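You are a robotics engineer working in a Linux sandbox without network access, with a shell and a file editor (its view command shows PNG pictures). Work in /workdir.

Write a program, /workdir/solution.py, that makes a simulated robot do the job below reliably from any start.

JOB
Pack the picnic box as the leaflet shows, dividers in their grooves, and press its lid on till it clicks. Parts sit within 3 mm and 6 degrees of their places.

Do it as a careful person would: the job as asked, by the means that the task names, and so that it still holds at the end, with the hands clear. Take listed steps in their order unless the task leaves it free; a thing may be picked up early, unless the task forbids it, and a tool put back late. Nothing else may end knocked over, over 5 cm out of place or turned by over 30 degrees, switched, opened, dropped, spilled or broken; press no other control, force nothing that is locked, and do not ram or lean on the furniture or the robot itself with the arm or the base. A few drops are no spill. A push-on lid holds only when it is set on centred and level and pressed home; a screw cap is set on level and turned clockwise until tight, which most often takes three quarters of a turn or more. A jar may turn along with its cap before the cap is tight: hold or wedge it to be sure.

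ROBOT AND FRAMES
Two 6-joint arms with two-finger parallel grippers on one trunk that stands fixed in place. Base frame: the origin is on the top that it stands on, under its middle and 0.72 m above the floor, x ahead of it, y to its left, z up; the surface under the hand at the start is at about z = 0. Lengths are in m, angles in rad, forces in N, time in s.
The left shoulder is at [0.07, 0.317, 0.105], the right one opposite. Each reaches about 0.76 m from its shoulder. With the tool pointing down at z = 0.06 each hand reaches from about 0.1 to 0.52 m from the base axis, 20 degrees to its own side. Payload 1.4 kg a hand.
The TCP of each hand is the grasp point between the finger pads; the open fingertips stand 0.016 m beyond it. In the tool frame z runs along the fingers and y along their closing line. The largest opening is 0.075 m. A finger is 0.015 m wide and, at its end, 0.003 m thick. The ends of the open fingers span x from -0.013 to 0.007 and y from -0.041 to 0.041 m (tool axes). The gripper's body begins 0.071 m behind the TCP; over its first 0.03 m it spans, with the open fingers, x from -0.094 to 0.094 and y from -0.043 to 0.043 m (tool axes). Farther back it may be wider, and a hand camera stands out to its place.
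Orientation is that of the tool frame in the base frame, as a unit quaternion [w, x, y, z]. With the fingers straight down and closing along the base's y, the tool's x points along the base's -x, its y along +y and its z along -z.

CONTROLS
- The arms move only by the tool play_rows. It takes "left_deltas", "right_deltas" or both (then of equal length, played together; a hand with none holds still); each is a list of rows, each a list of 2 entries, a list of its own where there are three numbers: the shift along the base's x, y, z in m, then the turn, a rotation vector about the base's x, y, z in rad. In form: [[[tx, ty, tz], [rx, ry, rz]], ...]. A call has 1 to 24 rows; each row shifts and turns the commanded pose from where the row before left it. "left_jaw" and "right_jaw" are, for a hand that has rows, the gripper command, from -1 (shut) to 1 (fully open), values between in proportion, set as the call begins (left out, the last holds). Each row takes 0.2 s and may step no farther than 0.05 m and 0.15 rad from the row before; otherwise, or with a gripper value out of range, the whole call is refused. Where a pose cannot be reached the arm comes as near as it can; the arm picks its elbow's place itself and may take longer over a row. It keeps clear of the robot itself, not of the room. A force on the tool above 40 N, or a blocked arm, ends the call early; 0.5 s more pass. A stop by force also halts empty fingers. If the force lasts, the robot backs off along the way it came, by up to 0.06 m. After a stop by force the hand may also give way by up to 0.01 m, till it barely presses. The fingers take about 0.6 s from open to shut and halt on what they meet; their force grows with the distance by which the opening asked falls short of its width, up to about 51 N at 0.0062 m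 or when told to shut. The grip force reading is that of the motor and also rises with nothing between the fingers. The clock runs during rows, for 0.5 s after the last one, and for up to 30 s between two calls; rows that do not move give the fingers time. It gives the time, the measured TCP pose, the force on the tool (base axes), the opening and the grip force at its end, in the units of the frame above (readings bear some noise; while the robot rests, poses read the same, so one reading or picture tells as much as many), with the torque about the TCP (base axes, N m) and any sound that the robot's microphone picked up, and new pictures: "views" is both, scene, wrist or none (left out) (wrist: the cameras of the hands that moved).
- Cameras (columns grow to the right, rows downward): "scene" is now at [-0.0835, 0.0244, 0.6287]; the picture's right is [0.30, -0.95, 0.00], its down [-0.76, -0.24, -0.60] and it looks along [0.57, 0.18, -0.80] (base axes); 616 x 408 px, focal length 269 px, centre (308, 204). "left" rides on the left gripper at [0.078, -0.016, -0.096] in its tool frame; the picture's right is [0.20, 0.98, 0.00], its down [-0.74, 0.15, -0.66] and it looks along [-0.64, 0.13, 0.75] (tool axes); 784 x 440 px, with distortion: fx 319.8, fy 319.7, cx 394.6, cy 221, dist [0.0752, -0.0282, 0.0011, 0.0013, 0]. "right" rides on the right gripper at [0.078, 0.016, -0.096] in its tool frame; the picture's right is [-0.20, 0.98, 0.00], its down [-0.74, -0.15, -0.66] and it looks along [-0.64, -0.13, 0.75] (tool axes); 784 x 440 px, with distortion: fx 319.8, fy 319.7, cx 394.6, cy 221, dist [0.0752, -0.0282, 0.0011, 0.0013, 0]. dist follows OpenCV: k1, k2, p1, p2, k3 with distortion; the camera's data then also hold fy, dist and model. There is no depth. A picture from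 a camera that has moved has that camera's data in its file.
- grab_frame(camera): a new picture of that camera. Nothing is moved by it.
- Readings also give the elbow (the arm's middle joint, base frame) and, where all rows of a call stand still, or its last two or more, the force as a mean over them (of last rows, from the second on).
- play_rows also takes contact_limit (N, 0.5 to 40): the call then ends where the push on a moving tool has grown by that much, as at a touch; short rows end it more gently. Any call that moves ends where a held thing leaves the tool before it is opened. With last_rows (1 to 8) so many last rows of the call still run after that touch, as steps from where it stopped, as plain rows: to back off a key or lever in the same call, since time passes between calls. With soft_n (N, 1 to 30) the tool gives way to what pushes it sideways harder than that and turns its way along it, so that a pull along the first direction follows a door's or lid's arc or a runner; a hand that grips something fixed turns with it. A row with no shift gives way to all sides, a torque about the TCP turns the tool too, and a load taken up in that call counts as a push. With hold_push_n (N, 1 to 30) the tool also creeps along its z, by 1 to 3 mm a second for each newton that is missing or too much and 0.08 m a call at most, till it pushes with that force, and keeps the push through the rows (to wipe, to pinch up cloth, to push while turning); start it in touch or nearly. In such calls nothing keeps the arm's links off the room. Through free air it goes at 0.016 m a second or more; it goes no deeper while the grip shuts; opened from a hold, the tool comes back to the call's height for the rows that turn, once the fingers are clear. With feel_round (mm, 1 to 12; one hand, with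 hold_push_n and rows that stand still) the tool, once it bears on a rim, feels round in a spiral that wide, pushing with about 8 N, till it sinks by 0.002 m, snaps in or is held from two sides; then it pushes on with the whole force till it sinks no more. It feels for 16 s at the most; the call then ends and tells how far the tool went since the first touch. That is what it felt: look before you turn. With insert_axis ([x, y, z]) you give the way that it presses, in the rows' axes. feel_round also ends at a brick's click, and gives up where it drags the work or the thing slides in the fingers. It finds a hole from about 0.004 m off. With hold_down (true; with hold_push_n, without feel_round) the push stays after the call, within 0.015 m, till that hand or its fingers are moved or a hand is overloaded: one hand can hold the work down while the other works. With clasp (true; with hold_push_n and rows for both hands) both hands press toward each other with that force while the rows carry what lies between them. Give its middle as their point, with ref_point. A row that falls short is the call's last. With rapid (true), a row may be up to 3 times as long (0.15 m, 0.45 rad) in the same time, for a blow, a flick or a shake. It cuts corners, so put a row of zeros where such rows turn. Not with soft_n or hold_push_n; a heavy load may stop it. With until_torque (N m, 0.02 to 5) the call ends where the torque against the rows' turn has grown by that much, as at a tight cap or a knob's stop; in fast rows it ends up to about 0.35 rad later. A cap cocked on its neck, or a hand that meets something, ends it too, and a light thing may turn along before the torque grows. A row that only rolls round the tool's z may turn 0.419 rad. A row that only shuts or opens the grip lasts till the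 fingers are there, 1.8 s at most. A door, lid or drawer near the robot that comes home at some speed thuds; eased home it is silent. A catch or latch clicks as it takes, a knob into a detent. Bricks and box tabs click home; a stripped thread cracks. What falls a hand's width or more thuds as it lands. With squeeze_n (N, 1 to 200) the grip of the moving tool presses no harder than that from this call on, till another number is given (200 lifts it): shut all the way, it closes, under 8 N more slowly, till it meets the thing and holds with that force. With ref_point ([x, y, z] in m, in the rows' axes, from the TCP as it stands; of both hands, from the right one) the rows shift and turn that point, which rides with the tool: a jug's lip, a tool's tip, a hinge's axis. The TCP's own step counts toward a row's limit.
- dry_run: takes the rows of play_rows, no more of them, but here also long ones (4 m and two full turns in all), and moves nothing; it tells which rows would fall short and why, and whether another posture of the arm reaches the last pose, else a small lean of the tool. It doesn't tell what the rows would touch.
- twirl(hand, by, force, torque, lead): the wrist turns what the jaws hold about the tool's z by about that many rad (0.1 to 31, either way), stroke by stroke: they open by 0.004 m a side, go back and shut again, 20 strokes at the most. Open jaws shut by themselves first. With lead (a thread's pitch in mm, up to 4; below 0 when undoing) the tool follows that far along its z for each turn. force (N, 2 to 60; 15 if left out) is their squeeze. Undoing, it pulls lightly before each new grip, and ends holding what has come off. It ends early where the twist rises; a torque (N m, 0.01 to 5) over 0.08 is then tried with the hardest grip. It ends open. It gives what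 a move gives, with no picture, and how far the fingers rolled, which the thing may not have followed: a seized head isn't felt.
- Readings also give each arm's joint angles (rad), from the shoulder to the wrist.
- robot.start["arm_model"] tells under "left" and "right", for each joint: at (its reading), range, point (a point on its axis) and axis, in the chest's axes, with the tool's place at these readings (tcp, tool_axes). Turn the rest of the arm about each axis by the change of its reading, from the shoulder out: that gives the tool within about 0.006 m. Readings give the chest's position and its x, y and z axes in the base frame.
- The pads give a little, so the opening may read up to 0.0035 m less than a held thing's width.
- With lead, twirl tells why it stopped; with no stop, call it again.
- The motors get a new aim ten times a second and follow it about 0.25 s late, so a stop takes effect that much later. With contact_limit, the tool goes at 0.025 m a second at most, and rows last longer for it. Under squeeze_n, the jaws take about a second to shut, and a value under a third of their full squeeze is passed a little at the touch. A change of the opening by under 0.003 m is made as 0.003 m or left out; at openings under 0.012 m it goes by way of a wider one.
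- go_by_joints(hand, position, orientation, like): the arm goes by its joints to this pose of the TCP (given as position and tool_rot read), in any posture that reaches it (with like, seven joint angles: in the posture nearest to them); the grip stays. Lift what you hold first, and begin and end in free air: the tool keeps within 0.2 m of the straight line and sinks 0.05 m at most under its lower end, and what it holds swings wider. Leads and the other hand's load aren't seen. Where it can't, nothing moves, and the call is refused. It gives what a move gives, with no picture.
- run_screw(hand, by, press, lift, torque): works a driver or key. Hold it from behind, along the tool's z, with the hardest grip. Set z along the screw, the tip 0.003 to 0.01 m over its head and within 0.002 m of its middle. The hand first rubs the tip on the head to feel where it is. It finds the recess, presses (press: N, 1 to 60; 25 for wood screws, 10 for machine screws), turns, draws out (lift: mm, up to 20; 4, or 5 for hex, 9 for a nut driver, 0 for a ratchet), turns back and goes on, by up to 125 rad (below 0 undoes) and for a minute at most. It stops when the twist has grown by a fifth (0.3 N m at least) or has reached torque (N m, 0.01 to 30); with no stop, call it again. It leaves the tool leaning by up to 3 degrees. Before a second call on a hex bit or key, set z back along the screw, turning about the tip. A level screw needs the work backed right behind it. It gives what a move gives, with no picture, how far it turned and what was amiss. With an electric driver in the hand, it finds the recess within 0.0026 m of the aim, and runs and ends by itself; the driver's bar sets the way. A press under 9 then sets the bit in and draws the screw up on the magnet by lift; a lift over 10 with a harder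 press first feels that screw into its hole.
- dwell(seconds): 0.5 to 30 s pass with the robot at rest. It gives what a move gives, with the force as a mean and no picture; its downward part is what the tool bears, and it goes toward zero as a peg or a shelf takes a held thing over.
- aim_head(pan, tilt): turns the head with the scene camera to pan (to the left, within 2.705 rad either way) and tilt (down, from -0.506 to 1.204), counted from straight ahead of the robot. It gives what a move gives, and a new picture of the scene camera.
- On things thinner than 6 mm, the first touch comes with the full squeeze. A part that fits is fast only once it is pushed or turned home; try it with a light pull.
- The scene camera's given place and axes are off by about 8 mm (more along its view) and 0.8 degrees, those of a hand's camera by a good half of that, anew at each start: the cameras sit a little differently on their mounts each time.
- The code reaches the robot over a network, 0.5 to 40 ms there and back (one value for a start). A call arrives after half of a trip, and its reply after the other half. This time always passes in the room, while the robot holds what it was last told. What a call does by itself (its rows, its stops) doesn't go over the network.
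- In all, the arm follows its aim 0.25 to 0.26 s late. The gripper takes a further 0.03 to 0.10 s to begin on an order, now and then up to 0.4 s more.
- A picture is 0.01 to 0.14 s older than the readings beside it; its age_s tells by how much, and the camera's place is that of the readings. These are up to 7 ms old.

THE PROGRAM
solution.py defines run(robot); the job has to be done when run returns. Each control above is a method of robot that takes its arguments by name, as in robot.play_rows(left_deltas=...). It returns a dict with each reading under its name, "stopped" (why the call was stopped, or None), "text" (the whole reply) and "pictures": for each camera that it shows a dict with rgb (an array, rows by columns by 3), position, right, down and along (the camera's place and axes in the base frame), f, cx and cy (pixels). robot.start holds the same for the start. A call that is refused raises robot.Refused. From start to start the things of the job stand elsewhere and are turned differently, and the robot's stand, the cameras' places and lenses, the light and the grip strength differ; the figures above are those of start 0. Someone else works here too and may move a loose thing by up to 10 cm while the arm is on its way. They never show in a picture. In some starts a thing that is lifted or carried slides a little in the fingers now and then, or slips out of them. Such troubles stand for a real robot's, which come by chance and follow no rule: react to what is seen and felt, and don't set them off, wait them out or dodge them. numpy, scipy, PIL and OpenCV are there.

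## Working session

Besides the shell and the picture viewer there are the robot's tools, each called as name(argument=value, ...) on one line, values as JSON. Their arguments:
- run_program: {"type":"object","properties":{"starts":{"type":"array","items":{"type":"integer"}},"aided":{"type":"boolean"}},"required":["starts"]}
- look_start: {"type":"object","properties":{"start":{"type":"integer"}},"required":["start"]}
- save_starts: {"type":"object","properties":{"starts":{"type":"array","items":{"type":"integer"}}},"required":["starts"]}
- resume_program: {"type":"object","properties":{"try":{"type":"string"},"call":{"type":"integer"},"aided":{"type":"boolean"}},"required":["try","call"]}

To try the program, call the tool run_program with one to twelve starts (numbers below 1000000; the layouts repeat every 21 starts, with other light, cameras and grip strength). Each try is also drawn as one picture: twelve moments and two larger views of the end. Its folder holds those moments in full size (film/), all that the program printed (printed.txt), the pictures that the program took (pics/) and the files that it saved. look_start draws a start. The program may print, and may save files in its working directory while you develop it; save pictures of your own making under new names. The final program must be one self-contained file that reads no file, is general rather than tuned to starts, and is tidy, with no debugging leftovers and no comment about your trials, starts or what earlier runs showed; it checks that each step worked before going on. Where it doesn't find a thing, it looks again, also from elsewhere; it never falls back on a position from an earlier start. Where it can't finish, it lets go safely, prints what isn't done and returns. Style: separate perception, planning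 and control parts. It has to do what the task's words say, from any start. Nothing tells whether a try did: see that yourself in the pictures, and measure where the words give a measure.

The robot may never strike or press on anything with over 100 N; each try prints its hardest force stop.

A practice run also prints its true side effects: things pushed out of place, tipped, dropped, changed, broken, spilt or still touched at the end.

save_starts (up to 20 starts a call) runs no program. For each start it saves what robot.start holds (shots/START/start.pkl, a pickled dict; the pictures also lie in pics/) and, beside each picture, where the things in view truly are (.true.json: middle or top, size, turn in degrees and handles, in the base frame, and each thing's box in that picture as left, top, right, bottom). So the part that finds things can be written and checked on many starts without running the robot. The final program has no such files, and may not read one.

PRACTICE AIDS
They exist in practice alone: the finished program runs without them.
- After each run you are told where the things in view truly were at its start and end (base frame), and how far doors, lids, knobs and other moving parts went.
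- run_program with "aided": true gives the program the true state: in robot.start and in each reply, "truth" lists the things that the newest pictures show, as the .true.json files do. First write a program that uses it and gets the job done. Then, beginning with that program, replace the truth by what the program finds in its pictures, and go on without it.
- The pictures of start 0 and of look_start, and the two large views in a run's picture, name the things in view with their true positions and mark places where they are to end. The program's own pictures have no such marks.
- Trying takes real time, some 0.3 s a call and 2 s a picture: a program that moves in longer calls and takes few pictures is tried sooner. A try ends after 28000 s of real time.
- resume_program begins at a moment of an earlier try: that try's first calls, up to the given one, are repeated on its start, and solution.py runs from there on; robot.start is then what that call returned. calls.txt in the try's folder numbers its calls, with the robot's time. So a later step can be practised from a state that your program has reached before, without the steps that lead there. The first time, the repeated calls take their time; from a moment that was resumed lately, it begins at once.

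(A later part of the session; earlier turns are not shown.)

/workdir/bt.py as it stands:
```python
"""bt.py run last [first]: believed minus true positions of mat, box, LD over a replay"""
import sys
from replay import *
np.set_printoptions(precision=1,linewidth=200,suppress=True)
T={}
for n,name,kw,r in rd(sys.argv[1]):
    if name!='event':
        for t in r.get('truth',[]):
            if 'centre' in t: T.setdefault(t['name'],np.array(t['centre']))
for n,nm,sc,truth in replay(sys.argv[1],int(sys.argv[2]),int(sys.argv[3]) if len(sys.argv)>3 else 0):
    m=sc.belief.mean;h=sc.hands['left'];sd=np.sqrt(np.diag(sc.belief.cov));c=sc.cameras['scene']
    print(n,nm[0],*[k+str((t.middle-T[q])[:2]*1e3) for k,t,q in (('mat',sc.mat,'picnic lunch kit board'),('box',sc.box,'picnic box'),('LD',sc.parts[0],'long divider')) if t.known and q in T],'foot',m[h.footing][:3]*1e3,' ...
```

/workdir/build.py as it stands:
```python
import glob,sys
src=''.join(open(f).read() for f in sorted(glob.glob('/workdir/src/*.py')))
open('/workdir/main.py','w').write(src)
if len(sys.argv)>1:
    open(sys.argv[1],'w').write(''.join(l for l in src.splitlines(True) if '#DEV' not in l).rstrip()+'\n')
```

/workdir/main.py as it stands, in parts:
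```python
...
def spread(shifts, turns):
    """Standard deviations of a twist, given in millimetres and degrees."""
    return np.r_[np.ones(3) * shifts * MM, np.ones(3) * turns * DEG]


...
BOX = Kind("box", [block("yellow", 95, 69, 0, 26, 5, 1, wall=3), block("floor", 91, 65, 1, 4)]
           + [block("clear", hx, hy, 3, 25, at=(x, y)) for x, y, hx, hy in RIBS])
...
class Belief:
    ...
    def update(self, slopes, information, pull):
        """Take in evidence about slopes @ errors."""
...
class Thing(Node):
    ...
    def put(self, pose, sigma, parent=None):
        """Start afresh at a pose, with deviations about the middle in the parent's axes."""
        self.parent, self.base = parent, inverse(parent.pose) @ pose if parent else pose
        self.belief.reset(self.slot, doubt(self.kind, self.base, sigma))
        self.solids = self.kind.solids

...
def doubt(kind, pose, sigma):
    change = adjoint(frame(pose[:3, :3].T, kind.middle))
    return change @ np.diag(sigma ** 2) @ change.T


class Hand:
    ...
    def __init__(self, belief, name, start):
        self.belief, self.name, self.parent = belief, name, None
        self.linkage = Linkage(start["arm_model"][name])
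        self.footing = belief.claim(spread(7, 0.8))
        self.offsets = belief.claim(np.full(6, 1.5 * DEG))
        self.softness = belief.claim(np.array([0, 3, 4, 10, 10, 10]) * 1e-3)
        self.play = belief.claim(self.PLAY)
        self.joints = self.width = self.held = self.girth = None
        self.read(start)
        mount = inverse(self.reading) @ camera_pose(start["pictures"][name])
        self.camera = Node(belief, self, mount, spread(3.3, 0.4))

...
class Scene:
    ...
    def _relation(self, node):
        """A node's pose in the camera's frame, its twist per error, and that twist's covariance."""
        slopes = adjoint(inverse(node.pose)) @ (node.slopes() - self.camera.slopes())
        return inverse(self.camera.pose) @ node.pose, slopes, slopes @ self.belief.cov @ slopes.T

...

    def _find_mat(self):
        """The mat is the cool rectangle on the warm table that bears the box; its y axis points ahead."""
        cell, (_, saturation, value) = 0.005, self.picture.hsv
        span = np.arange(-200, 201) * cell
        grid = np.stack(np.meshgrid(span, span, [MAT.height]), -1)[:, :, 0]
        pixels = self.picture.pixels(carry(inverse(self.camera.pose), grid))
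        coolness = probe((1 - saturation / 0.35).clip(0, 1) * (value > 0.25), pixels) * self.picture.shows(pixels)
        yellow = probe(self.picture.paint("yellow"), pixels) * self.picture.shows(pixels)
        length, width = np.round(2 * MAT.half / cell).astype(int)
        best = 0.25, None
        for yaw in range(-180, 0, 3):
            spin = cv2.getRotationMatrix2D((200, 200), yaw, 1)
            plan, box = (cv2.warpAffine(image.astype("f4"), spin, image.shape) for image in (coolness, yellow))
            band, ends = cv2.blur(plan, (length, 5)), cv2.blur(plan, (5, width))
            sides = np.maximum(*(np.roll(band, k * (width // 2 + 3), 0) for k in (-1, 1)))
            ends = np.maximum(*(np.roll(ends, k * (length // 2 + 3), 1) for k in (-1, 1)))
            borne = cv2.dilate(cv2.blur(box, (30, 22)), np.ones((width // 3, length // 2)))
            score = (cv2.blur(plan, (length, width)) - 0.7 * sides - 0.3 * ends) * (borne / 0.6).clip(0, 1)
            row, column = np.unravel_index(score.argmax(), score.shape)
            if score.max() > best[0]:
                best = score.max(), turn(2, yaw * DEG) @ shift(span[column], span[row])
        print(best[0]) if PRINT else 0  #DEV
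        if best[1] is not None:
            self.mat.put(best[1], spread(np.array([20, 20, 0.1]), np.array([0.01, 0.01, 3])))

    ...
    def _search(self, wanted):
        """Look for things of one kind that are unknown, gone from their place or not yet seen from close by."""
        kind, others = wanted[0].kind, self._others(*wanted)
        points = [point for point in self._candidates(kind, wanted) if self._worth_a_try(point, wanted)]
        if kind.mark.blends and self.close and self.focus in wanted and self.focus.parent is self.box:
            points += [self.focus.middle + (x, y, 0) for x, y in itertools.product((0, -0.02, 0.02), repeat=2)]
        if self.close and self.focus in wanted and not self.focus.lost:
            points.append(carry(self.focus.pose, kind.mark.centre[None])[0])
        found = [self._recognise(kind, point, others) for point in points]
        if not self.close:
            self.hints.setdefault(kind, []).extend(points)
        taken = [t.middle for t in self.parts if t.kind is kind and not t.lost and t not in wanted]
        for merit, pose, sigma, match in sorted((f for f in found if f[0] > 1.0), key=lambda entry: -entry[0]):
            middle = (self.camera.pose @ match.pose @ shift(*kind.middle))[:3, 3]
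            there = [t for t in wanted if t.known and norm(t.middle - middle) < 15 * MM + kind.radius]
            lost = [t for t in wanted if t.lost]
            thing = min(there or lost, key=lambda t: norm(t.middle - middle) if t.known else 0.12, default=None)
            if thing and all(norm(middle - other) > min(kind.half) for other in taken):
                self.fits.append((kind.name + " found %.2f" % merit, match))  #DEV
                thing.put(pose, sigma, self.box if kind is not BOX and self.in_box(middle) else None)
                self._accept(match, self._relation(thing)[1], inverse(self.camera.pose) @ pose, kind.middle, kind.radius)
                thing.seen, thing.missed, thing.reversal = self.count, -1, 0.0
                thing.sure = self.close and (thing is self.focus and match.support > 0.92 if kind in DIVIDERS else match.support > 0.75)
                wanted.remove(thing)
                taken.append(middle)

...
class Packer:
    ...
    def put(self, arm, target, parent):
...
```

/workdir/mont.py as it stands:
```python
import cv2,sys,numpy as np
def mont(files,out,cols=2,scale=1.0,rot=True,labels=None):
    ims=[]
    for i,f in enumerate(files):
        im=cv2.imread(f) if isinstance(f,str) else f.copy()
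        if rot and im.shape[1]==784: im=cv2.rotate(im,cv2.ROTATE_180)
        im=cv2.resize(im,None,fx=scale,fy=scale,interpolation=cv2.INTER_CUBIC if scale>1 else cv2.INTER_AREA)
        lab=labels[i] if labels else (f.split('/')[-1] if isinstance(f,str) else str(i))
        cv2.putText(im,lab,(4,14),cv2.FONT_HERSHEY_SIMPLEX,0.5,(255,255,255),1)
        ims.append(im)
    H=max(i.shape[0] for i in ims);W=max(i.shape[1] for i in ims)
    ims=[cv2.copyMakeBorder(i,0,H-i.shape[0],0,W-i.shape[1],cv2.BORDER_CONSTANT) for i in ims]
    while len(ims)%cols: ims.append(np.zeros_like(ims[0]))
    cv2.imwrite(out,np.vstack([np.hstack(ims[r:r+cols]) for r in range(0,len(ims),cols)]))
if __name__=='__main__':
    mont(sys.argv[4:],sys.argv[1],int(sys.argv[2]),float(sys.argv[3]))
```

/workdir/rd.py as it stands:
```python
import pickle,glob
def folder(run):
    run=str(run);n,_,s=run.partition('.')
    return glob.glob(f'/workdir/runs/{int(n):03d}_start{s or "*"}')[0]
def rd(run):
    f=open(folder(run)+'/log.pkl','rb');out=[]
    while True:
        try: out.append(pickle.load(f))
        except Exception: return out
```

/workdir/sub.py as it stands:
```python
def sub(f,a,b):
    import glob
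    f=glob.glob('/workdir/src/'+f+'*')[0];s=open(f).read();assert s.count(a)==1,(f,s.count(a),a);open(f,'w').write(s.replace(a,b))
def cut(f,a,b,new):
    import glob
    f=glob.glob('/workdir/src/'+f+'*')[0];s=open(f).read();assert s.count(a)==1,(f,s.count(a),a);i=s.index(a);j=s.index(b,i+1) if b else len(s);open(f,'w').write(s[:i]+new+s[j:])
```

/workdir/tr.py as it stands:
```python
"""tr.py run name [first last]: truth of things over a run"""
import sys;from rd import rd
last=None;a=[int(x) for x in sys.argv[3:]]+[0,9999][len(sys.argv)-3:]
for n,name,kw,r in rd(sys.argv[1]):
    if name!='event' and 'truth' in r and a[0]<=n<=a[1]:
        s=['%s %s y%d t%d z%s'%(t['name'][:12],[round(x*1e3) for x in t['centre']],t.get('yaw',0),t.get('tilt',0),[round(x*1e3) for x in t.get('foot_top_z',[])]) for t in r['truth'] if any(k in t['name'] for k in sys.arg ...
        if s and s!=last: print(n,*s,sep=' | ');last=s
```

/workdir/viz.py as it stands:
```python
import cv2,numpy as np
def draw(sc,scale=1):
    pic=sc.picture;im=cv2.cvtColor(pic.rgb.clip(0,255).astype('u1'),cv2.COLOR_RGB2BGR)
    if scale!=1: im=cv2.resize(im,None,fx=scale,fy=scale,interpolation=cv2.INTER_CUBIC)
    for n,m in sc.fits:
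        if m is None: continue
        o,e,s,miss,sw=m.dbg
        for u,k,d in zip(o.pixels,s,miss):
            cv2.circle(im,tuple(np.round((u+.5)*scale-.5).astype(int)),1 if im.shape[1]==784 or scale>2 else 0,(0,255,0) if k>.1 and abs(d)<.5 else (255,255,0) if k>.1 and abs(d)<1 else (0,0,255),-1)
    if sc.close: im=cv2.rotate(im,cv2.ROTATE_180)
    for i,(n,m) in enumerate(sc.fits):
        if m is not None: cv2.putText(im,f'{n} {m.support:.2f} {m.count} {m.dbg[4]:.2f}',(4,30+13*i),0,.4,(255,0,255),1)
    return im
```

```bash
cd /workdir; cat t_scene.py; ls shots; sed -n '/^@dataclass/,$p' src/c_image.py | sed -n '1,140p'
```

```text
from main import *
import pickle,glob,time,json,sys
from mont import mont
from viz import draw
np.set_printoptions(linewidth=200,suppress=True,precision=1)
ims=[];lab=[]
NAME={'roll':'seaweed rice roll','blue cup':'fluted cup','red cup':'fluted cup','pink cake':'rice cake','green cake':'rice cake','omelette':'omelette slice','bottle':'sauce bottle','lid':'snap lid'}
for d in (['shots/'+a for a in sys.argv[1:]] or sorted(glob.glob('shots/*'),key=lambda s:int(s[6:]))):
    st=pickle.load(open(d+'/start.pkl','rb'));sc=Scene(st);t=time.time();sc.observe('scene',st['pictures']['scene']);t=time.time()-t
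    tr=[th for th in json.load(open(d+'/pics/000_scene.true.json'))['things'] if 'size' in th];o='';errs=[]
    straight=st['left_position'][0]>.3
    tr+=[dict(name='box',centre=[.36,-.102,.019] if straight else [.394,.239,.019],yaw=-90 if straight else -135),dict(name='mat',centre=[.35,-.03,.003] if straight else [.438,.297,.003],yaw=-90 if straight else -135)]
    if sc.mat.known:
        X=shift(*tr[-1]['centre'][:2])@turn(2,tr[-1]['yaw']*DEG)@inverse(sc.mat.pose);o+=' (%.0f)'%(norm(X[:3,:3]@sc.mat.middle+X[:3,3]-sc.mat.middle)*1e3)
    for th in [sc.mat,sc.box,*sc.parts,sc.lid]:
        c=[x for x in tr if x['name']==NAME.get(th.kind.name,th.kind.name)]
        if not th.known: o+=f' -{th.kind.name}';continue
        if not c: o+=f' ?{th.kind.name}';continue
        mid=carry(X,th.middle[None])[0];x=min(c,key=lambda x:norm(np.array(x['centre'])-mid));e=norm(np.array(x['centre'])-mid)*1e3;errs.append(e)
        dy=(heading(th.pose)/DEG-x['yaw']+90)%180-90 if th.kind.radius>.035 else 0
        if e>10 or abs(dy)>6: o+=f' !{th.kind.name}({e:.0f},{dy:.0f})'
        else: tr.remove(x)
    print(d[6:],f'{t:.1f}s err {np.median(errs or [0]):.1f}',o,'| left:',[x['name'][-5:] for x in tr if 'box' in x and x['name'] in NAME.values()]);ims.append(draw(sc,1.5));lab.append(d)
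mont(ims[:4],'v/a.png',2,1,labels=lab)
0
1
10
11
12
13
14
15
16
17
18
19
2
20
21
22
23
24
25
26
27
28
29
3
30
31
32
33
38
4
42
47
5
52
59
6
63
7
8
9
@dataclass
class Match:
    """A thing's pose in the camera's frame, and what the edges alone say of its twist."""
    pose: np.ndarray
    information: np.ndarray
    pull: np.ndarray
    support: float      # share of the outline that lies on an edge
    snugness: float     # the same, counting each point less the farther it is from the edge
    contrast: float     # share of it that parts the thing's paint from the rest
    count: int


def slide_onto(picture, solids, pose, others, reach):
    """Move a pose across the picture to where its outline fits best; gives (pose, contrast)."""
    outline = Outline(picture, solids, pose, others, spacing=8.0)
    if len(outline) < 8:
        return pose, 0.0
    offset = np.zeros(2)
    for pitch in (max(reach / 8, 1.0), max(reach / 24, 0.5)):
        span = np.arange(-reach, reach + 0.01, pitch)
        offsets = np.stack(np.meshgrid(span, span), -1).reshape(-1, 2)
        scores = outline.contrast(offset + offsets, max(1.2, 0.7 * pitch))
        best = np.argmax(scores * (1 - 0.1 * (norm(offsets) / reach) ** 2))
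        offset, reach = offset + offsets[best], pitch
    middle = carry(pose, outline.points).mean(0)
    ray = picture.rays(picture.pixels(middle) + offset)[0]
    return shift(*(ray * norm(middle) / norm(ray) - middle)) @ pose, scores[best]


def fit(picture, solids, expected, covariance, others, start=None, rounds=6, puff=0.25):
    """Fit an outline to the edges in a picture, given a Gaussian belief about its pose; it may swell by some pixels."""
    pose = expected if start is None else start
    prior = np.zeros((7, 7))
    prior[:6, :6], prior[6, 6] = np.linalg.inv(covariance + 1e-12 * np.eye(6)), 1 / puff ** 2
    widest, swell, match = 60.0 if start is None else 10.0, 0.0, None
    for _ in range(rounds):
        outline = Outline(picture, solids, pose, others)
        if len(outline) < 8:
            return None
        slopes = outline.slopes(pose)
        reach = (3 * np.sqrt(((slopes @ covariance) * slopes).sum(1)) + 1.5).clip(2.5, widest)
        edges, strength = outline.edges(reach)
        slopes = np.c_[slopes, np.ones(len(outline))]
        for scale in np.geomspace(reach.mean() / 2, max(reach.mean() / 8, 0.35), 5):
            miss = ((edges - picture.pixels(carry(pose, outline.points))) * outline.normals).sum(1) - swell
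            weight = strength / (1 + (miss / scale) ** 2 / 2) ** 2 / (0.3 + scale) ** 2
            information, pull = slopes.T @ (slopes * weight[:, None]), slopes.T @ (weight * miss)
            away = np.r_[twist_of(inverse(expected) @ pose), swell]
            step = np.linalg.solve(information + prior, pull - prior @ away)
            pose, swell = pose @ twisted(step[:6]), swell + step[6]
        pull += information @ away
        share = information[:6, 6] / (information[6, 6] + prior[6, 6])
        match = Match(pose, information[:6, :6] - np.outer(share, information[6, :6]), pull[:6] - share * pull[6],
                      np.mean((strength > 0.1) & (abs(miss) < 1.0)), np.mean((strength > 0.1) / (1 + (miss / 0.4) ** 2)),
                      outline.contrast(np.zeros((1, 2)), 1.5)[0], len(outline))
        match.dbg = outline, edges, strength, miss, swell  #DEV
        if reach.max() <= 2.5 and abs(slopes @ step).max() < 0.15:
            break
        widest = max(2.5, min(widest, reach.max()) / 2.2)
    return match


def swirl_score(picture, pose):
    """How well the line on an omelette's visible face follows a spiral that ends at the slice's top."""
    angle = np.linspace(0, 14, 240)
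    radius, face = (2 + angle) * MM, -np.sign(pose[:3, 0] @ pose[:3, 3]) * OMELETTE.half[0]
    spirals = [np.stack([face + 0 * angle, hand * radius * np.cos(angle) + y, 0.665 * radius * np.sin(angle) + z], -1)
               for hand in (-1, 1) for y in np.linspace(-1.5, 1.5, 7) * MM for z in np.linspace(-0.8, 0.8, 5) * MM]
    light = picture.rgb.sum(-1) + 30
    line = (1 - light / cv2.GaussianBlur(light, (0, 0), 2)).clip(-0.08, 0.08)
    return (probe(line, picture.pixels(carry(pose, np.array(spirals) + OMELETTE.middle))) @ radius).max() / radius.sum() / 0.08
```

```bash
cd /workdir; python3 t_scene.py > e.txt; cat > e.py <<'E'
from sub import *
sub('d','''    def _find_mat(self):''','''    def _enter(self, thing, pose, sigma, parent=None):
        """Enter a newly found thing; where it lies on its level is known only as seen from the camera."""
        thing.put(pose, np.r_[0.3, 0.3, sigma[2:]], parent)
        sighting = np.linalg.inv(doubt(thing.kind, pose, np.r_[sigma[:2], np.ones(4)]))
        self.belief.update(self._relation(thing)[1], sighting, np.zeros(6))

    def _find_mat(self):''')
sub('d','self.mat.put(best[1], spread(','self._enter(self.mat, best[1], spread(')
sub('d','thing.put(pose, sigma, self.box if kind is not BOX','self._enter(thing, pose, sigma, self.box if kind is not BOX')
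sub('d','mount, spread(3.3, 0.4))','mount, spread(np.array([3.3, 3.3, 6]), 0.4))')
E
python3 e.py; python3 build.py; python3 t_scene.py > e2.txt; paste <(cut -c1-70 e.txt | awk '{printf "%-72s\n",$0}') <(cut -c1-90 e2.txt) | sed 's/seaweed rice//g'; python3 bt.py 34.70 26;python3 bt.py 34.74 10
```

```text
0 3.9s err 2.5  (14) | left: []                                         	0 3.7s err 2.4  (3) | left: []
1 4.9s err 2.0  (21) -pink cake | left: []                              	1 4.9s err 2.2  (11) -pink cake | left: []
2 3.7s err 3.7  (23) !roll(14,0) !lid(290,-1) | left: [' roll', 'p lid  	2 3.5s err 2.5  (8) !lid(291,-2) | left: ['p lid']
3 5.0s err 1.8  (9) !roll(10,0) | left: [' roll']                       	3 5.4s err 1.4  (10) | left: []
4 3.5s err 2.1  (14) | left: []                                         	4 3.5s err 2.1  (10) -bottle | left: ['ottle']
5 6.6s err 4.3  (17) !roll(10,0) !omelette(13,0) -bottle | left: ['ott  	5 6.6s err 4.3  (21) !omelette(12,0) -bottle | left: ['ottle', 'slice']
6 3.6s err 1.8  (15) !roll(472,0) | left: [' roll']                     	6 2.9s err 2.0  (11) !roll(466,0) | left: [' roll']
7 4.7s err 3.2  (12) | left: []                                         	7 4.1s err 3.3  (4) | left: []
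8 4.9s err 3.2  (5) !roll(12,0) -pink cake | left: [' roll']            	8 3.2s err 2.6  (7) -pink cake | left: []
9 4.6s err 2.7  (11) | left: []                                         	9 2.8s err 2.3  (4) | left: []
10 7.2s err 2.7  (9) !roll(11,0) -green cake | left: [' roll', ' cake'  	10 4.9s err 2.9  (6) -green cake | left: [' cake']
11 6.1s err 2.2  (18) | left: []                                        	11 4.3s err 1.8  (17) | left: []
12 5.1s err 4.3  (14) !roll(13,0) !roll(18,0) | left: [' roll', ' roll  	12 4.6s err 1.8  (14) | left: []
13 5.3s err 3.5  (3) | left: []                                         	13 4.1s err 2.5  (13) | left: []
14 4.8s err 2.4  (8) ?roll | left: []                                   	14 4.0s err 2.2  (10) ?roll | left: []
15 3.4s err 2.9  (7) | left: []                                         	15 5.7s err 2.6  (4) | left: []
16 3.0s err 2.3  (10) | left: []                                        	16 3.8s err 2.5  (5) !omelette(552,0) | left: ['slice']
17 6.3s err 2.3  (4) -roll !omelette(103,0) | left: []                  	17 6.8s err 2.6  (5) -roll !omelette(101,0) | left: []
18 6.5s err 2.6  (11) !roll(309,0) | left: [' roll']                    	18 6.9s err 2.5  (5) !roll(305,0) | left: [' roll']
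19 5.7s err 2.8  (16) !roll(16,0) -blue cup | left: [' roll', 'd cup']  	19 5.7s err 1.8  (2) -blue cup | left: ['d cup']
20 5.3s err 2.9  (12) !roll(143,0) | left: [' roll']                    	20 6.0s err 2.3  (5) !roll(147,0) -blue cup | left: [' roll', 'd cup']
21 4.6s err 2.8  (12) -roll -roll | left: [' roll']                     	21 5.0s err 2.3  (5) -roll -roll | left: [' roll']
22 5.4s err 3.0  (7) -pink cake | left: []                              	22 5.4s err 2.5  (13) -pink cake | left: []
23 4.3s err 2.7  (15) | left: []                                        	23 4.4s err 2.6  (12) | left: []
24 5.4s err 2.2  (10) !roll(11,0) | left: [' roll']                     	24 5.8s err 2.3  (10) | left: []
25 3.7s err 2.2  (17) !roll(12,0) | left: [' roll']                     	25 4.2s err 2.3  (18) | left: []
26 6.8s err 2.8  (2) !omelette(16,0) -bottle | left: ['ottle', 'slice'  	26 6.5s err 2.8  (6) !omelette(16,0) -bottle | left: ['ottle', 'slice']
27 5.5s err 2.1  (4) | left: []                                         	27 5.4s err 2.2  (9) | left: []
28 4.3s err 2.9  (6) | left: []                                         	28 5.3s err 2.2  (10) | left: []
29 4.0s err 3.1  (15) -pink cake | left: []                             	29 4.9s err 2.9  (15) -pink cake | left: []
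30 3.9s err 2.8  (14) | left: []                                        	30 4.4s err 2.5  (5) | left: []
31 6.6s err 2.9  (8) !roll(10,0) -green cake | left: [' roll', ' cake'  	31 6.9s err 2.7  (8) -green cake | left: [' cake']
32 4.3s err 1.9  (1) | left: []                                         	32 5.0s err 2.3  (11) | left: []
33 4.7s err 2.6  (11) | left: []                                        	33 5.1s err 2.3  (4) | left: []
38 7.0s err 1.4  (8) -roll !omelette(990,0) | left: []                  	38 7.1s err 1.2  (11) -roll !omelette(990,0) | left: []
42 5.6s err 3.7  (11) | left: []                                        	42 4.2s err 2.7  (14) | left: []
47 6.2s err 2.1  (13) !roll(10,0) !omelette(13,0) !bottle(20,0) | left  	47 5.4s err 1.1  (16) !omelette(13,0) -bottle | left: ['ottle', 'slice']
52 4.2s err 3.5  (13) !roll(11,0) -green cake | left: [' roll']         	52 2.3s err 3.6  (12) -green cake | left: []
59 4.3s err 1.4  (15) -roll -omelette | left: []                        	59 3.1s err 1.1  (10) -roll -omelette | left: []
63 5.9s err 2.7  (17) | left: []                                        	63 5.3s err 2.1  (11) | left: []
0 s mat[-5.3  2. ] box[-6.6  1.7] LD[-0.2  2.5] foot [0. 0. 0.] cam [0. 0. 0.] scene [-0.1  0.1  0.5] [-0.2 -0.2 -0.3] mat92 lea93 box*89 lid*92 LD*71 SD*98 rol*100 rol*100 rol*10
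3 l mat[-7.   0.2] box[-8.3 -0.1] LD[-0.   4.1] foot [0.5 1.1 4. ] cam [ -4.1   2.  -18.9] scene [ 0.8  1.7 -1.3] [-0.2 -0.2 -0.3] fin95 mat92 box88 LD*100 SD*98 ome*100
6 l mat[-6.1  0.4] box[-6.8  0.6] LD[0.8 5.1] foot [0.3 0.6 3.6] cam [ -4.5   1.9 -18.9] scene [ 0.3  0.5 -0.9] [-0.2 -0.2 -0.2] fin95 mat100 box97 PC*100
10 l mat[-8.3  6.1] box[-8.5  6.3] LD[-5.5  4.6] foot [3.4 1.5 2.5] cam [ -4.7   1.7 -18.9] scene [-3.  -0.6 -0.6] [-0.2 -0.3 -0.4] fin94 mat99 box96 ome100 LD*97 SD*96 bot*100
14 r mat[-7.3  4.8] box[-8.1  4.8] LD[-5.   3.2] foot [4.  0.3 2.2] cam [ -4.7   1.7 -18.9] scene [-2.  -0.2 -0.2] [-0.2 -0.3 -0.4] fin96 mat96 box98 LD98 ome100 bot100 RC*95 ome*100
15 s mat[-9.9  6.3] box[-10.5   6.4] foot [1.5 1.6 2.2] cam [ -4.7   1.7 -18.9] scene [-5.1  1.1 -1.9] [-0.2 -0.3 -0.4] SD81 rol46 BC100 GC50 lid85
18 s mat[-10.5   6.8] box[-11.1   6.8] foot [0.9 2.  2.2] cam [ -4.7   1.7 -18.9] scene [-5.9  1.6 -2.5] [-0.2 -0.3 -0.4] SD86 rol50 BC100 GC45 lid84
19 s mat[-8.2  5.9] box[-9.   6.1] foot [3.1 2.3 2.2] cam [ -4.7   1.7 -18.9] scene [-4.2 -0.1 -0.9] [-0.2 -0.3 -0.2] SD81 rol68 rol42 BC52 GC12 lid68
22 r mat[-8.8  7. ] box[-8.9  7.1] LD[-5.8  4.6] foot [3.  3.2 2.7] cam [ -4.7   1.7 -18.9] scene [-4.6 -0.3 -0.9] [-0.2 -0.3 -0.3] fin96 mat96 box89 ome98 bot99 LD*100 SD*92
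25 r mat[-8.9  6.7] box[-11.    7.2] LD[-6.5  4.6] foot [2.8 3.1 2.5] cam [ -4.7   1.7 -18.9] scene [-4.8  0.2 -0.7] [-0.2 -0.3 -0.2] fin96 mat99 WIDE box93 LD96 ome98 ome100 bot100
26 s mat[-7.9  6.7] box[-10.2   7.2] foot [3.6 3.6 2.6] cam [ -4.7   1.7 -18.9] scene [-5.8  0.6  0. ] [-0.1 -0.2 -0.3] SD62 rol92 BC100 lid95 GC*72
0 s mat[-3.7  1.6] box[-2.8 -0.3] LD[-1.9  2.1] foot [0. 0. 0.] cam [0. 0. 0.] scene [-0.1 -1.2 -5.4] [ 0.3  0.3 -0.4] mat92 lea89 box*92 lid*90 LD*79 SD*95 rol*100 rol*100 rol*10
3 l mat[-4.   5.7] box[-3.6  4.3] LD[2. 8.] foot [ 0.1 -2.3  1.9] cam [ -3.2  -0.9 -10.8] scene [-3.1 -2.  -4.5] [ 0.3  0.2 -0.5] fin96 mat94 box93 LD*100 SD*74 ome*100 bot*89
6 l mat[-1.8  8.2] box[-2.3  7. ] LD[ 3.6 10.8] foot [ 0.2 -3.8  0.1] cam [ -3.   -0.8 -10.8] scene [-5.2 -3.1 -2.4] [ 0.3  0.2 -0.5] fin97 mat99 box100 RC*79
10 l mat[-2.5  3. ] box[-3.2  2. ] LD[-0.7  1.2] foot [-0.4 -1.7 -0.3] cam [ -3.   -1.  -10.8] scene [-1.  -0.8 -3.8] [ 0.4  0.3 -0.6] fin96 mat100 box53 bot83 LD*97 SD*93 ome*94
```

```bash
cd /workdir; grep -n "_enter" src/d_scene.py | head; python3 replay.py 34.69 350 460 | cut -c1-190; python3 tr.py 34.69 omelette 350 460 | cut -c1-150
```

```text
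501:    def _enter(self, thing, pose, sigma, parent=None):
530:            self._enter(self.mat, best[1], spread(np.array([20, 20, 0.1]), np.array([0.01, 0.01, 3])))
632:                self._enter(thing, pose, sigma, self.box if kind is not BOX and self.in_box(middle) else None)
353 l T err(1.2 0.5 0.5) true(154.1 -59.4 15.0) t0/0 WIDE box92 SD67 ome100 ome100 bot91
356 l T err(1.4 0.5 0.5) true(154.1 -59.4 15.0) t0/0 box92 LD94 ome100 bot85
358 l T err(1.5 0.4 0.6) true(154.1 -59.4 15.0) t0/0 box92 ome99 bot100
364 l H err(-1.4 -0.0 3.7) true(32.5 -25.5 72.0) t2/0 box97 LD100 SD91 ome79
366 l H err(-1.1 0.9 4.3) true(32.5 -25.5 50.0) t0/2 box99 LD100 SD89 ome81
371 l H err(-2.6 0.1 -0.2) true(33.2 -24.7 19.0) t1/0 box100 LD100 SD96 ome66
373 l H err(-1.8 0.4 -0.4) true(35.4 -25.5 19.0) t0/0 box100 LD59 SD96 ome66
376 l B err(-0.4 0.2 -0.5) true(35.4 -25.5 19.0) t0/0 box98 LD100 SD90 ome82
379 l B err(-0.4 0.3 -0.4) true(35.4 -25.5 19.0) t0/0 box97 LD89 SD93 ome80 lid85
382 l B err(-2.8 0.0 -0.4) true(35.4 -25.5 19.0) t0/0 box96 LD81 SD58 WIDE ome87 lid100
385 l box85 ome100 bot99
388 l T err(1.1 2.6 0.1) true(335.9 -4.9 13.0) t13/12 box77 ome100 bot95
390 l T err(1.2 2.8 0.1) true(335.9 -4.9 13.0) t12/12 box88 ome99 bot94
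396 l H err(-1.4 0.5 4.1) true(54.4 -26.2 71.0) t3/1 box98 LD100 SD90 WIDE ome82 ome71
398 l H err(-0.4 0.7 0.3) true(55.9 -26.2 48.0) t2/2 box98 LD100 SD86 ome75 WIDE ome79
400 l H err(-0.7 1.0 0.9) true(54.4 -26.2 52.0) t1/1 box98 LD100 SD90 ome79 ome73
402 l H err(-6.9 0.3 -10.0) true(61.5 -26.2 28.0) t0/38 box100 LD100 SD95 ome86 ome26
404 l H err(-7.4 0.4 -10.6) true(57.3 -26.2 21.0) t1/37 box100 LD56 SD95 ome53 ome30
407 l B err(-2.9 -3.8 10.2) true(70.7 -25.5 14.0) t1/90 box99 LD100 SD90 ome68 WIDE ome88
411 l B err(-2.9 -3.8 10.2) true(70.7 -25.5 14.0) t1/90 box87 LD97 SD79 WIDE ome97 ome27
414 l B err(2.8 -34.7 9.2) true(70.7 -25.5 14.0) t3/90 box96 LD86 SD96 ome75 bot100 lid79 ome*72
417 l B err(0.9 -30.3 -0.8) true(70.7 -25.5 14.0) t89/90 WIDE box100 LD96 SD90 ome80 ome*58
420 l B err(-4.1 -1.1 -5.2) true(70.7 -25.5 14.0) t88/90 box91 LD97 SD77 ome67 ome*93
423 l B err(-3.8 -1.2 -4.6) true(70.7 -25.5 14.0) t89/90 box90 LD95 SD71 ome77 ome93
425 l B err(-3.3 -1.1 -3.7) true(70.7 -25.5 14.0) t89/90 box83 LD98 SD83 ome75 ome82
427 l B err(-3.1 -1.1 -3.4) true(70.7 -25.5 14.0) t89/90 WIDE box85 LD98 SD78 ome92 ome77
433 l H err(-4.5 -0.1 -2.3) true(53.0 -24.7 75.0) t89/92 box91 LD92 SD32 WIDE ome87 ome81
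435 l H err(-4.1 0.1 -1.7) true(50.2 -24.7 53.0) t87/94 box90 LD89 SD28 ome75 ome86
437 l H err(-2.7 0.6 -1.0) true(52.3 -26.9 23.0) t83/132 box77 LD96 SD17 WIDE ome96 WIDE ome75 lid97
439 l H err(-2.7 0.5 -0.9) true(53.0 -24.7 20.0) t86/128 box94 LD99 SD86 ome100 WIDE ome75
442 l B err(-2.3 -0.2 -2.9) true(53.0 -24.7 20.0) t87/128 box95 LD99 SD82 ome100 ome67
445 l B err(0.5 4.3 2.1) true(53.0 -24.7 20.0) t87/128 box96 LD86 SD92 ome89 WIDE ome73 lid83
448 l B err(-1.6 0.2 -0.7) true(53.0 -24.7 20.0) t78/128 box96 LD98 SD84 ome90 WIDE ome73
451 l B err(0.7 0.8 2.6) true(53.0 -24.7 20.0) t72/128 box86 LD97 SD72 ome97 ome61
454 l B err(2.9 1.1 4.9) true(53.0 -24.7 20.0) t73/128 box75 LD98 SD77 ome100 WIDE ome69
456 l B err(9.5 0.3 -5.0) true(26.9 -25.5 19.0) t90/0 box51 LD94 SD79 ome100 ome17 ome*70
458 l B err(-1.6 -0.2 -1.4) true(51.6 -26.2 14.0) t90/90 box85 LD100 SD65 ome100 ome*94
350 | omelette sli [242, 171, 21] y-19 t0 z[6, 35] | omelette sli [152, 4, 19] y-179 t12 z[0, 38]
359 | omelette sli [242, 171, 21] y-18 t0 z[6, 35] | omelette sli [152, 4, 19] y-179 t12 z[0, 38]
361 | omelette sli [242, 172, 79] y-19 t0 z[64, 94] | omelette sli [152, 4, 19] y-179 t12 z[0, 38]
362 | omelette sli [242, 172, 79] y-19 t0 z[65, 94] | omelette sli [152, 4, 19] y-179 t12 z[0, 38]
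363 | omelette sli [352, 233, 78] y-135 t0 z[64, 93] | omelette sli [152, 4, 19] y-179 t12 z[0, 38]
365 | omelette sli [352, 233, 56] y-135 t2 z[41, 71] | omelette sli [152, 4, 19] y-179 t12 z[0, 38]
367 | omelette sli [352, 233, 25] y-135 t0 z[10, 39] | omelette sli [152, 4, 19] y-179 t12 z[0, 38]
370 | omelette sli [352, 232, 25] y-135 t0 z[10, 39] | omelette sli [152, 4, 19] y-179 t12 z[0, 38]
372 | omelette sli [350, 231, 25] y-135 t0 z[10, 39] | omelette sli [152, 4, 19] y-179 t12 z[0, 38]
391 | omelette sli [350, 231, 25] y-135 t0 z[10, 39] | omelette sli [152, 4, 19] y-179 t13 z[0, 38]
393 | omelette sli [350, 231, 25] y-135 t0 z[10, 39] | omelette sli [153, 4, 81] y-179 t13 z[62, 100]
395 | omelette sli [350, 231, 25] y-135 t0 z[10, 39] | omelette sli [336, 218, 77] y45 t1 z[63, 92]
397 | omelette sli [350, 231, 25] y-135 t0 z[10, 39] | omelette sli [335, 217, 54] y45 t2 z[39, 69]
399 | omelette sli [350, 231, 25] y-135 t0 z[10, 39] | omelette sli [336, 218, 58] y45 t1 z[43, 73]
401 | omelette sli [350, 232, 25] y-135 t0 z[10, 39] | omelette sli [331, 213, 34] y45 t38 z[16, 51]
403 | omelette sli [353, 234, 25] y-135 t0 z[10, 39] | omelette sli [334, 216, 27] y46 t37 z[10, 45]
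405 | omelette sli [353, 234, 25] y-135 t0 z[10, 39] | omelette sli [325, 206, 20] y-52 t90 z[10, 29]
428 | omelette sli [353, 234, 25] y-135 t0 z[10, 39] | omelette sli [324, 207, 20] y93 t90 z[10, 29]
429 | omelette sli [353, 234, 25] y-135 t0 z[10, 39] | omelette sli [325, 207, 20] y6 t90 z[10, 29]
430 | omelette sli [353, 234, 25] y-135 t0 z[10, 39] | omelette sli [325, 207, 80] y-30 t90 z[70, 90]
432 | omelette sli [353, 234, 25] y-135 t0 z[10, 39] | omelette sli [338, 218, 81] y176 t92 z[70, 92]
434 | omelette sli [353, 234, 25] y-135 t0 z[10, 39] | omelette sli [340, 220, 59] y-163 t94 z[48, 70]
436 | omelette sli [356, 238, 25] y-135 t3 z[10, 40] | omelette sli [337, 220, 29] y-134 t132 z[12, 46]
438 | omelette sli [356, 237, 25] y-135 t0 z[10, 39] | omelette sli [338, 218, 26] y-135 t128 z[10, 43]
455 | omelette sli [356, 237, 25] y-135 t0 z[10, 39] | omelette sli [339, 220, 20] y-4 t90 z[10, 29]
457 | omelette sli [356, 237, 25] y-135 t0 z[10, 39] | omelette sli [338, 219, 20] y-46 t90 z[10, 29]
458 | omelette sli [356, 237, 25] y-135 t0 z[10, 39] | omelette sli [338, 219, 20] y-42 t90 z[10, 29]
459 | omelette sli [356, 237, 25] y-135 t0 z[10, 39] | omelette sli [338, 219, 20] y-52 t90 z[10, 29]
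460 | omelette sli [356, 237, 25] y-135 t0 z[10, 39] | omelette sli [338, 219, 20] y-46 t90 z[10, 29]
```

```bash
cd /workdir; python3 rv.py 34.69 2.6 200 170 364 366 371 373 376 379 382 402 407 2>&1 | tail -3; sed -n '1,/^@dataclass/p' src/c_image.py
```

```text
# ======================================================================================
# Perception: pictures and outlines
# ======================================================================================

class Picture:
    """A white-balanced picture with its lens."""

    def __init__(self, data, gain):
        self.raw = data["rgb"]
        self.rgb = self.raw.astype("f4") * gain.astype("f4")
        self.focal = np.array([data["f"], data.get("fy", data["f"])])
        self.centre = np.array([data["cx"], data["cy"]])
        self.dist = np.array(data.get("dist", np.zeros(5)), float)
        self.size = np.array(self.raw.shape[1::-1])
        smooth = cv2.GaussianBlur(self.rgb, (3, 3), 0.6) / 255
        hue, saturation, value = cv2.split(cv2.cvtColor(smooth, cv2.COLOR_RGB2HSV))
        hue[hue > 300] -= 360
        saturation[hue > 140] *= -1
        self.hsv = hue, saturation, value
        self.field = 1.15 * (self.rays(np.array([(0, 0), self.size]))[:, :2] ** 2).sum(1).max()
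        self._paints = {}

    def paint(self, name):
        """How well each pixel matches the paint, from 0 to 1."""
        if name not in self._paints:
            match = np.ones(self.raw.shape[:2], "f4")
            for channel, bounds in zip(self.hsv, PAINTS[name]):
                if bounds:
                    a, b, c, d = bounds
                    match *= np.minimum((channel - a) / (b - a), (d - channel) / (d - c)).clip(0, 1)
            self._paints[name] = match
        return self._paints[name]

    def pixels(self, points):
        """Pixels of points given in the camera's frame."""
        xy = points[..., :2] / points[..., 2:].clip(1e-4)
        x, y = xy[..., 0], xy[..., 1]
        k1, k2, p1, p2, k3 = self.dist
        r2 = np.minimum(x * x + y * y, self.field)
        tangential = np.stack([2 * p1 * x * y + p2 * (r2 + 2 * x * x), p1 * (r2 + 2 * y * y) + 2 * p2 * x * y], -1)
        radial = 1 + r2 * (k1 + r2 * (k2 + r2 * k3))
        return (xy * radial[..., None] + tangential * (r2 < self.field)[..., None]) * self.focal + self.centre

    def rays(self, pixels):
        flat = ((pixels - self.centre) / self.focal).reshape(-1, 1, 2).astype(float)
        xy = cv2.undistortPoints(flat, np.eye(3), self.dist).reshape(-1, 2)
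        return np.c_[xy, np.ones(len(xy))]

    def shows(self, pixels, border=4):
        return ((pixels > border) & (pixels < self.size - 1 - border)).all(-1)


def probe(image, pixels):
    pixels = pixels.astype("f4")
    return cv2.remap(image, pixels[..., 0], pixels[..., 1], cv2.INTER_LINEAR, borderMode=cv2.BORDER_REPLICATE)


def silhouette(picture, solid, pose, spacing, near=0.02):
    """Points on a piece's outline (camera frame) and their outward normals in the picture."""
    sight = solid.edges.mean(1) + pose[:3, 3] @ pose[:3, :3]
    gloss = solid.gloss * (norm(pose[:3, 3]) < 0.35)
    seen = (solid.sides @ sight[:, :, None])[..., 0] < -gloss * norm(sight)[:, None] * abs(solid.sides[..., 1])
    ends = carry(pose, solid.edges[seen[:, 0] != seen[:, 1]])
    flipped = seen[seen[:, 0] != seen[:, 1], 1]
    ends[flipped] = ends[flipped, ::-1]
    ends = ends[ends[..., 2].max(1) > near]
    if not len(ends):
        return np.zeros((0, 3)), np.zeros((0, 2))
    way = ends[:, ::-1] - ends
    ends = ends + way * ((near - ends[..., 2:]).clip(0) / way[..., 2:].clip(1e-9))
    flat = ends[..., :2] / ends[..., 2:]
    length = norm(flat[:, 1] - flat[:, 0]) * picture.focal[0]
    spacing = np.clip(length.sum() / 40, 1, spacing)
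    order = np.argsort(np.arctan2(*(flat.mean(1) - flat.mean((0, 1))).T))
    marks = np.r_[0, np.cumsum(np.maximum(length[order] / spacing, 4 * (gloss > 0)))]
    along = np.arange(0.5, marks[-1])
    i = np.searchsorted(marks, along, "right") - 1
    a, b = ends[order[i], 0], ends[order[i], 1]
    t = ((along - marks[i]) / (marks[i + 1] - marks[i]))[:, None]
    t = t / b[:, 2:] / ((1 - t) / a[:, 2:] + t / b[:, 2:])
    points = a + (b - a) * t
    pixels = picture.pixels(points)
    tangent = picture.pixels(points + (b - a) * 1e-3) - pixels
    normals = tangent[:, ::-1] * (-1, 1) / norm(tangent)[:, None].clip(1e-12)
    keep = picture.shows(pixels)
    return points[keep], normals[keep]


def contour(picture, solid, pose, spacing):
    """A piece's outline with its normals and shades; a wall seen from outside shows the lit inner edge of its rim."""
    def facing(points):
        local = carry(inverse(pose), points)
        excess = abs(local[:, :2]) - (solid.high[:2] - solid.high[:2].min())
        out = np.sign(local[:, :2]) * (excess / solid.high[:2].min()).clip(0) ** (1 if solid.layers[0, 3] > 0.01 else 9)
        return -((out / norm(out)[:, None]) @ pose[:3, :2].T * points).sum(1) / norm(points), local[:, 2]

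    points, normals = silhouette(picture, solid, pose, spacing)
    if not solid.wall or norm(pose[:3, 3]) > 0.35:
        return points, normals, np.full(len(points), SHADES.get(solid.paint, 0))
    sine, height = facing(points)
    keep = (height > 3 * MM) | (sine > 0.45)
    rim, inward = silhouette(picture, solid.mouth, pose, spacing)
    sharp = facing(rim)[0] > 0
    return (np.vstack([points[keep], rim[sharp]]), np.vstack([normals[keep], -inward[sharp]]),
            np.repeat([SHADES.get(solid.paint, 0), 1], [keep.sum(), sharp.sum()]))


def hidden(points, others, margin):
    """Which points (camera frame) lie behind one of the (solid, pose) pairs."""
    covered = np.zeros(len(points), bool)
    if not others or not len(points):
        return covered
    poses = np.array([pose for _, pose in others])
    centres = carry(poses, np.array([solid.centre for solid, _ in others])[:, None])
    share = ((centres * points).sum(-1) / (points * points).sum(1)).clip(0, 1)
    near = norm(points * share[..., None] - centres) < np.array([[solid.radius + margin] for solid, _ in others])
    for i in np.flatnonzero(near.any(1)):
        back = inverse(poses[i])
        covered[near[i]] |= others[i][0].blocks(back[:3, 3], carry(back, points[near[i]]), margin)
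    return covered


class Outline:
    """The visible outline of a thing in a picture, as points fixed to the thing."""

    def __init__(self, picture, solids, pose, others, spacing=4.0):
        self.picture, self.blends = picture, solids[0].blends
        found = []
        for solid in (s for s in solids if s.paint in PAINTS):
            points, normals, shades = contour(picture, solid, pose, spacing)
            beside = points + np.c_[normals, np.zeros(len(points))] * points[:, 2:] * 2 / picture.focal[0]
            mates = [(s, pose) for s in solids if s is not solid and s.paint != "clear"]
            alike = [(s, p) for s, p in mates if s.paint in (solid.paint, "plain")]
            alike += [(s, p) for s, p in others if solid.paint == "dark" and s.paint in ("grey", "plain")]
            keep = ~hidden(points, mates, -0.3 * MM) & ~hidden(beside * 3, alike, 0.0)
            keep &= ~hidden(points * (1 - 4 * MM / norm(points))[:, None], others, 0.8 * MM)
            if solid.capped:
                keep &= carry(inverse(pose), points)[:, 2] < solid.high[2] - 1.5 * MM
            found.append((points[keep], normals[keep], shades[keep, None], np.full(keep.sum(), solid.paint)))
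        points, self.normals, self.shades, self.paints = (np.concatenate(c) for c in zip(*found))
        self.points = carry(inverse(pose), points)
        self.pixels = picture.pixels(points)

    def __len__(self):
        return len(self.points)

    def paint_at(self, pixels):
        """The match of each point's own paint at pixels shaped (points, any, 2)."""
        match = np.zeros(pixels.shape[:2], "f4")
        for name in set(self.paints):
            rows = self.paints == name
            match[rows] = probe(self.picture.paint(name), pixels[rows])
        return match

    def contrast(self, offsets, gap):
        """How well the outline parts its paint from the rest when moved by each offset."""
        pixels, across = self.pixels[:, None] + offsets, self.normals[:, None] * gap
        inside, outside = self.paint_at(pixels - across), self.paint_at(pixels + across)
        if self.blends:
            step = probe(self.picture.rgb, pixels - across) - probe(self.picture.rgb, pixels + across)
            outside *= 1 - 0.6 * inside * (norm(step) / 20).clip(0, 1)
        return (inside - outside).mean(0)

    def slopes(self, pose):
        """How far each point moves outward, in pixels, per twist of the thing."""
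        moves = np.concatenate([np.broadcast_to(np.eye(3)[:, None], (3, len(self), 3)),
                                np.cross(np.eye(3)[:, None], self.points)])
        moved = self.picture.pixels(carry(pose, self.points + 1e-5 * moves))
        return ((moved - self.picture.pixels(carry(pose, self.points))) * self.normals).sum(-1).T / 1e-5

    def edges(self, reach):
        """The likeliest edge within reach pixels of each point: its pixel and its strength."""
        limit = np.ceil(reach.max()) + 2
        steps = np.arange(-limit, limit + 0.1, 0.5)
        lines = self.pixels[:, None] + self.normals[:, None] * steps[:, None]
        sideways = self.normals[:, None, ::-1] * (1, -1)
        colour = sum(probe(self.picture.rgb, lines + sideways * k) for k in (-1, 0, 1)) / 3
        match = self.paint_at(lines)
        change = colour[:, 2:] - colour[:, :-2]
        jump = norm(change)
        middle, steps = jump[:, 3:-3], steps[4:-4]
        peak = (middle >= jump[:, 2:-4]) & (middle > jump[:, 4:-2]) & self.picture.shows(lines[:, 4:-4], 2)
        light = np.log(colour.sum(-1) + 30)
        shade = (self.shades * (light[:, 2:-6] - light[:, 6:-2]) - 0.03).clip(0, 0.35)
        paint = np.maximum(match[:, :-8], match[:, 2:-6]) * (1 - np.where(self.shades, 1, 0.75) * match[:, 8:])
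        unpainted = 0.18 * (reach[:, None] < 5)
        strength = peak * np.maximum(np.maximum(paint, shade), unpainted) * (middle / 14).clip(0, 1)
        best = (strength * (1 - 0.7 * (steps / reach[:, None]) ** 2).clip(0)).argmax(1)
        rows, window = np.arange(len(self)), np.arange(-3, 4)
        near = change[rows[:, None], best[:, None] + 3 + window]
        weight = (near * near[:, 3:4]).sum(-1)
        weight = (weight - 0.4 * weight[:, 3:4]).clip(0) + 1e-9
        offset = steps[best] + 0.5 * (weight * window).sum(1) / weight.sum(1)
        return self.pixels + self.normals * offset[:, None], strength[rows, best] * (abs(steps[best]) < reach)


@dataclass
```

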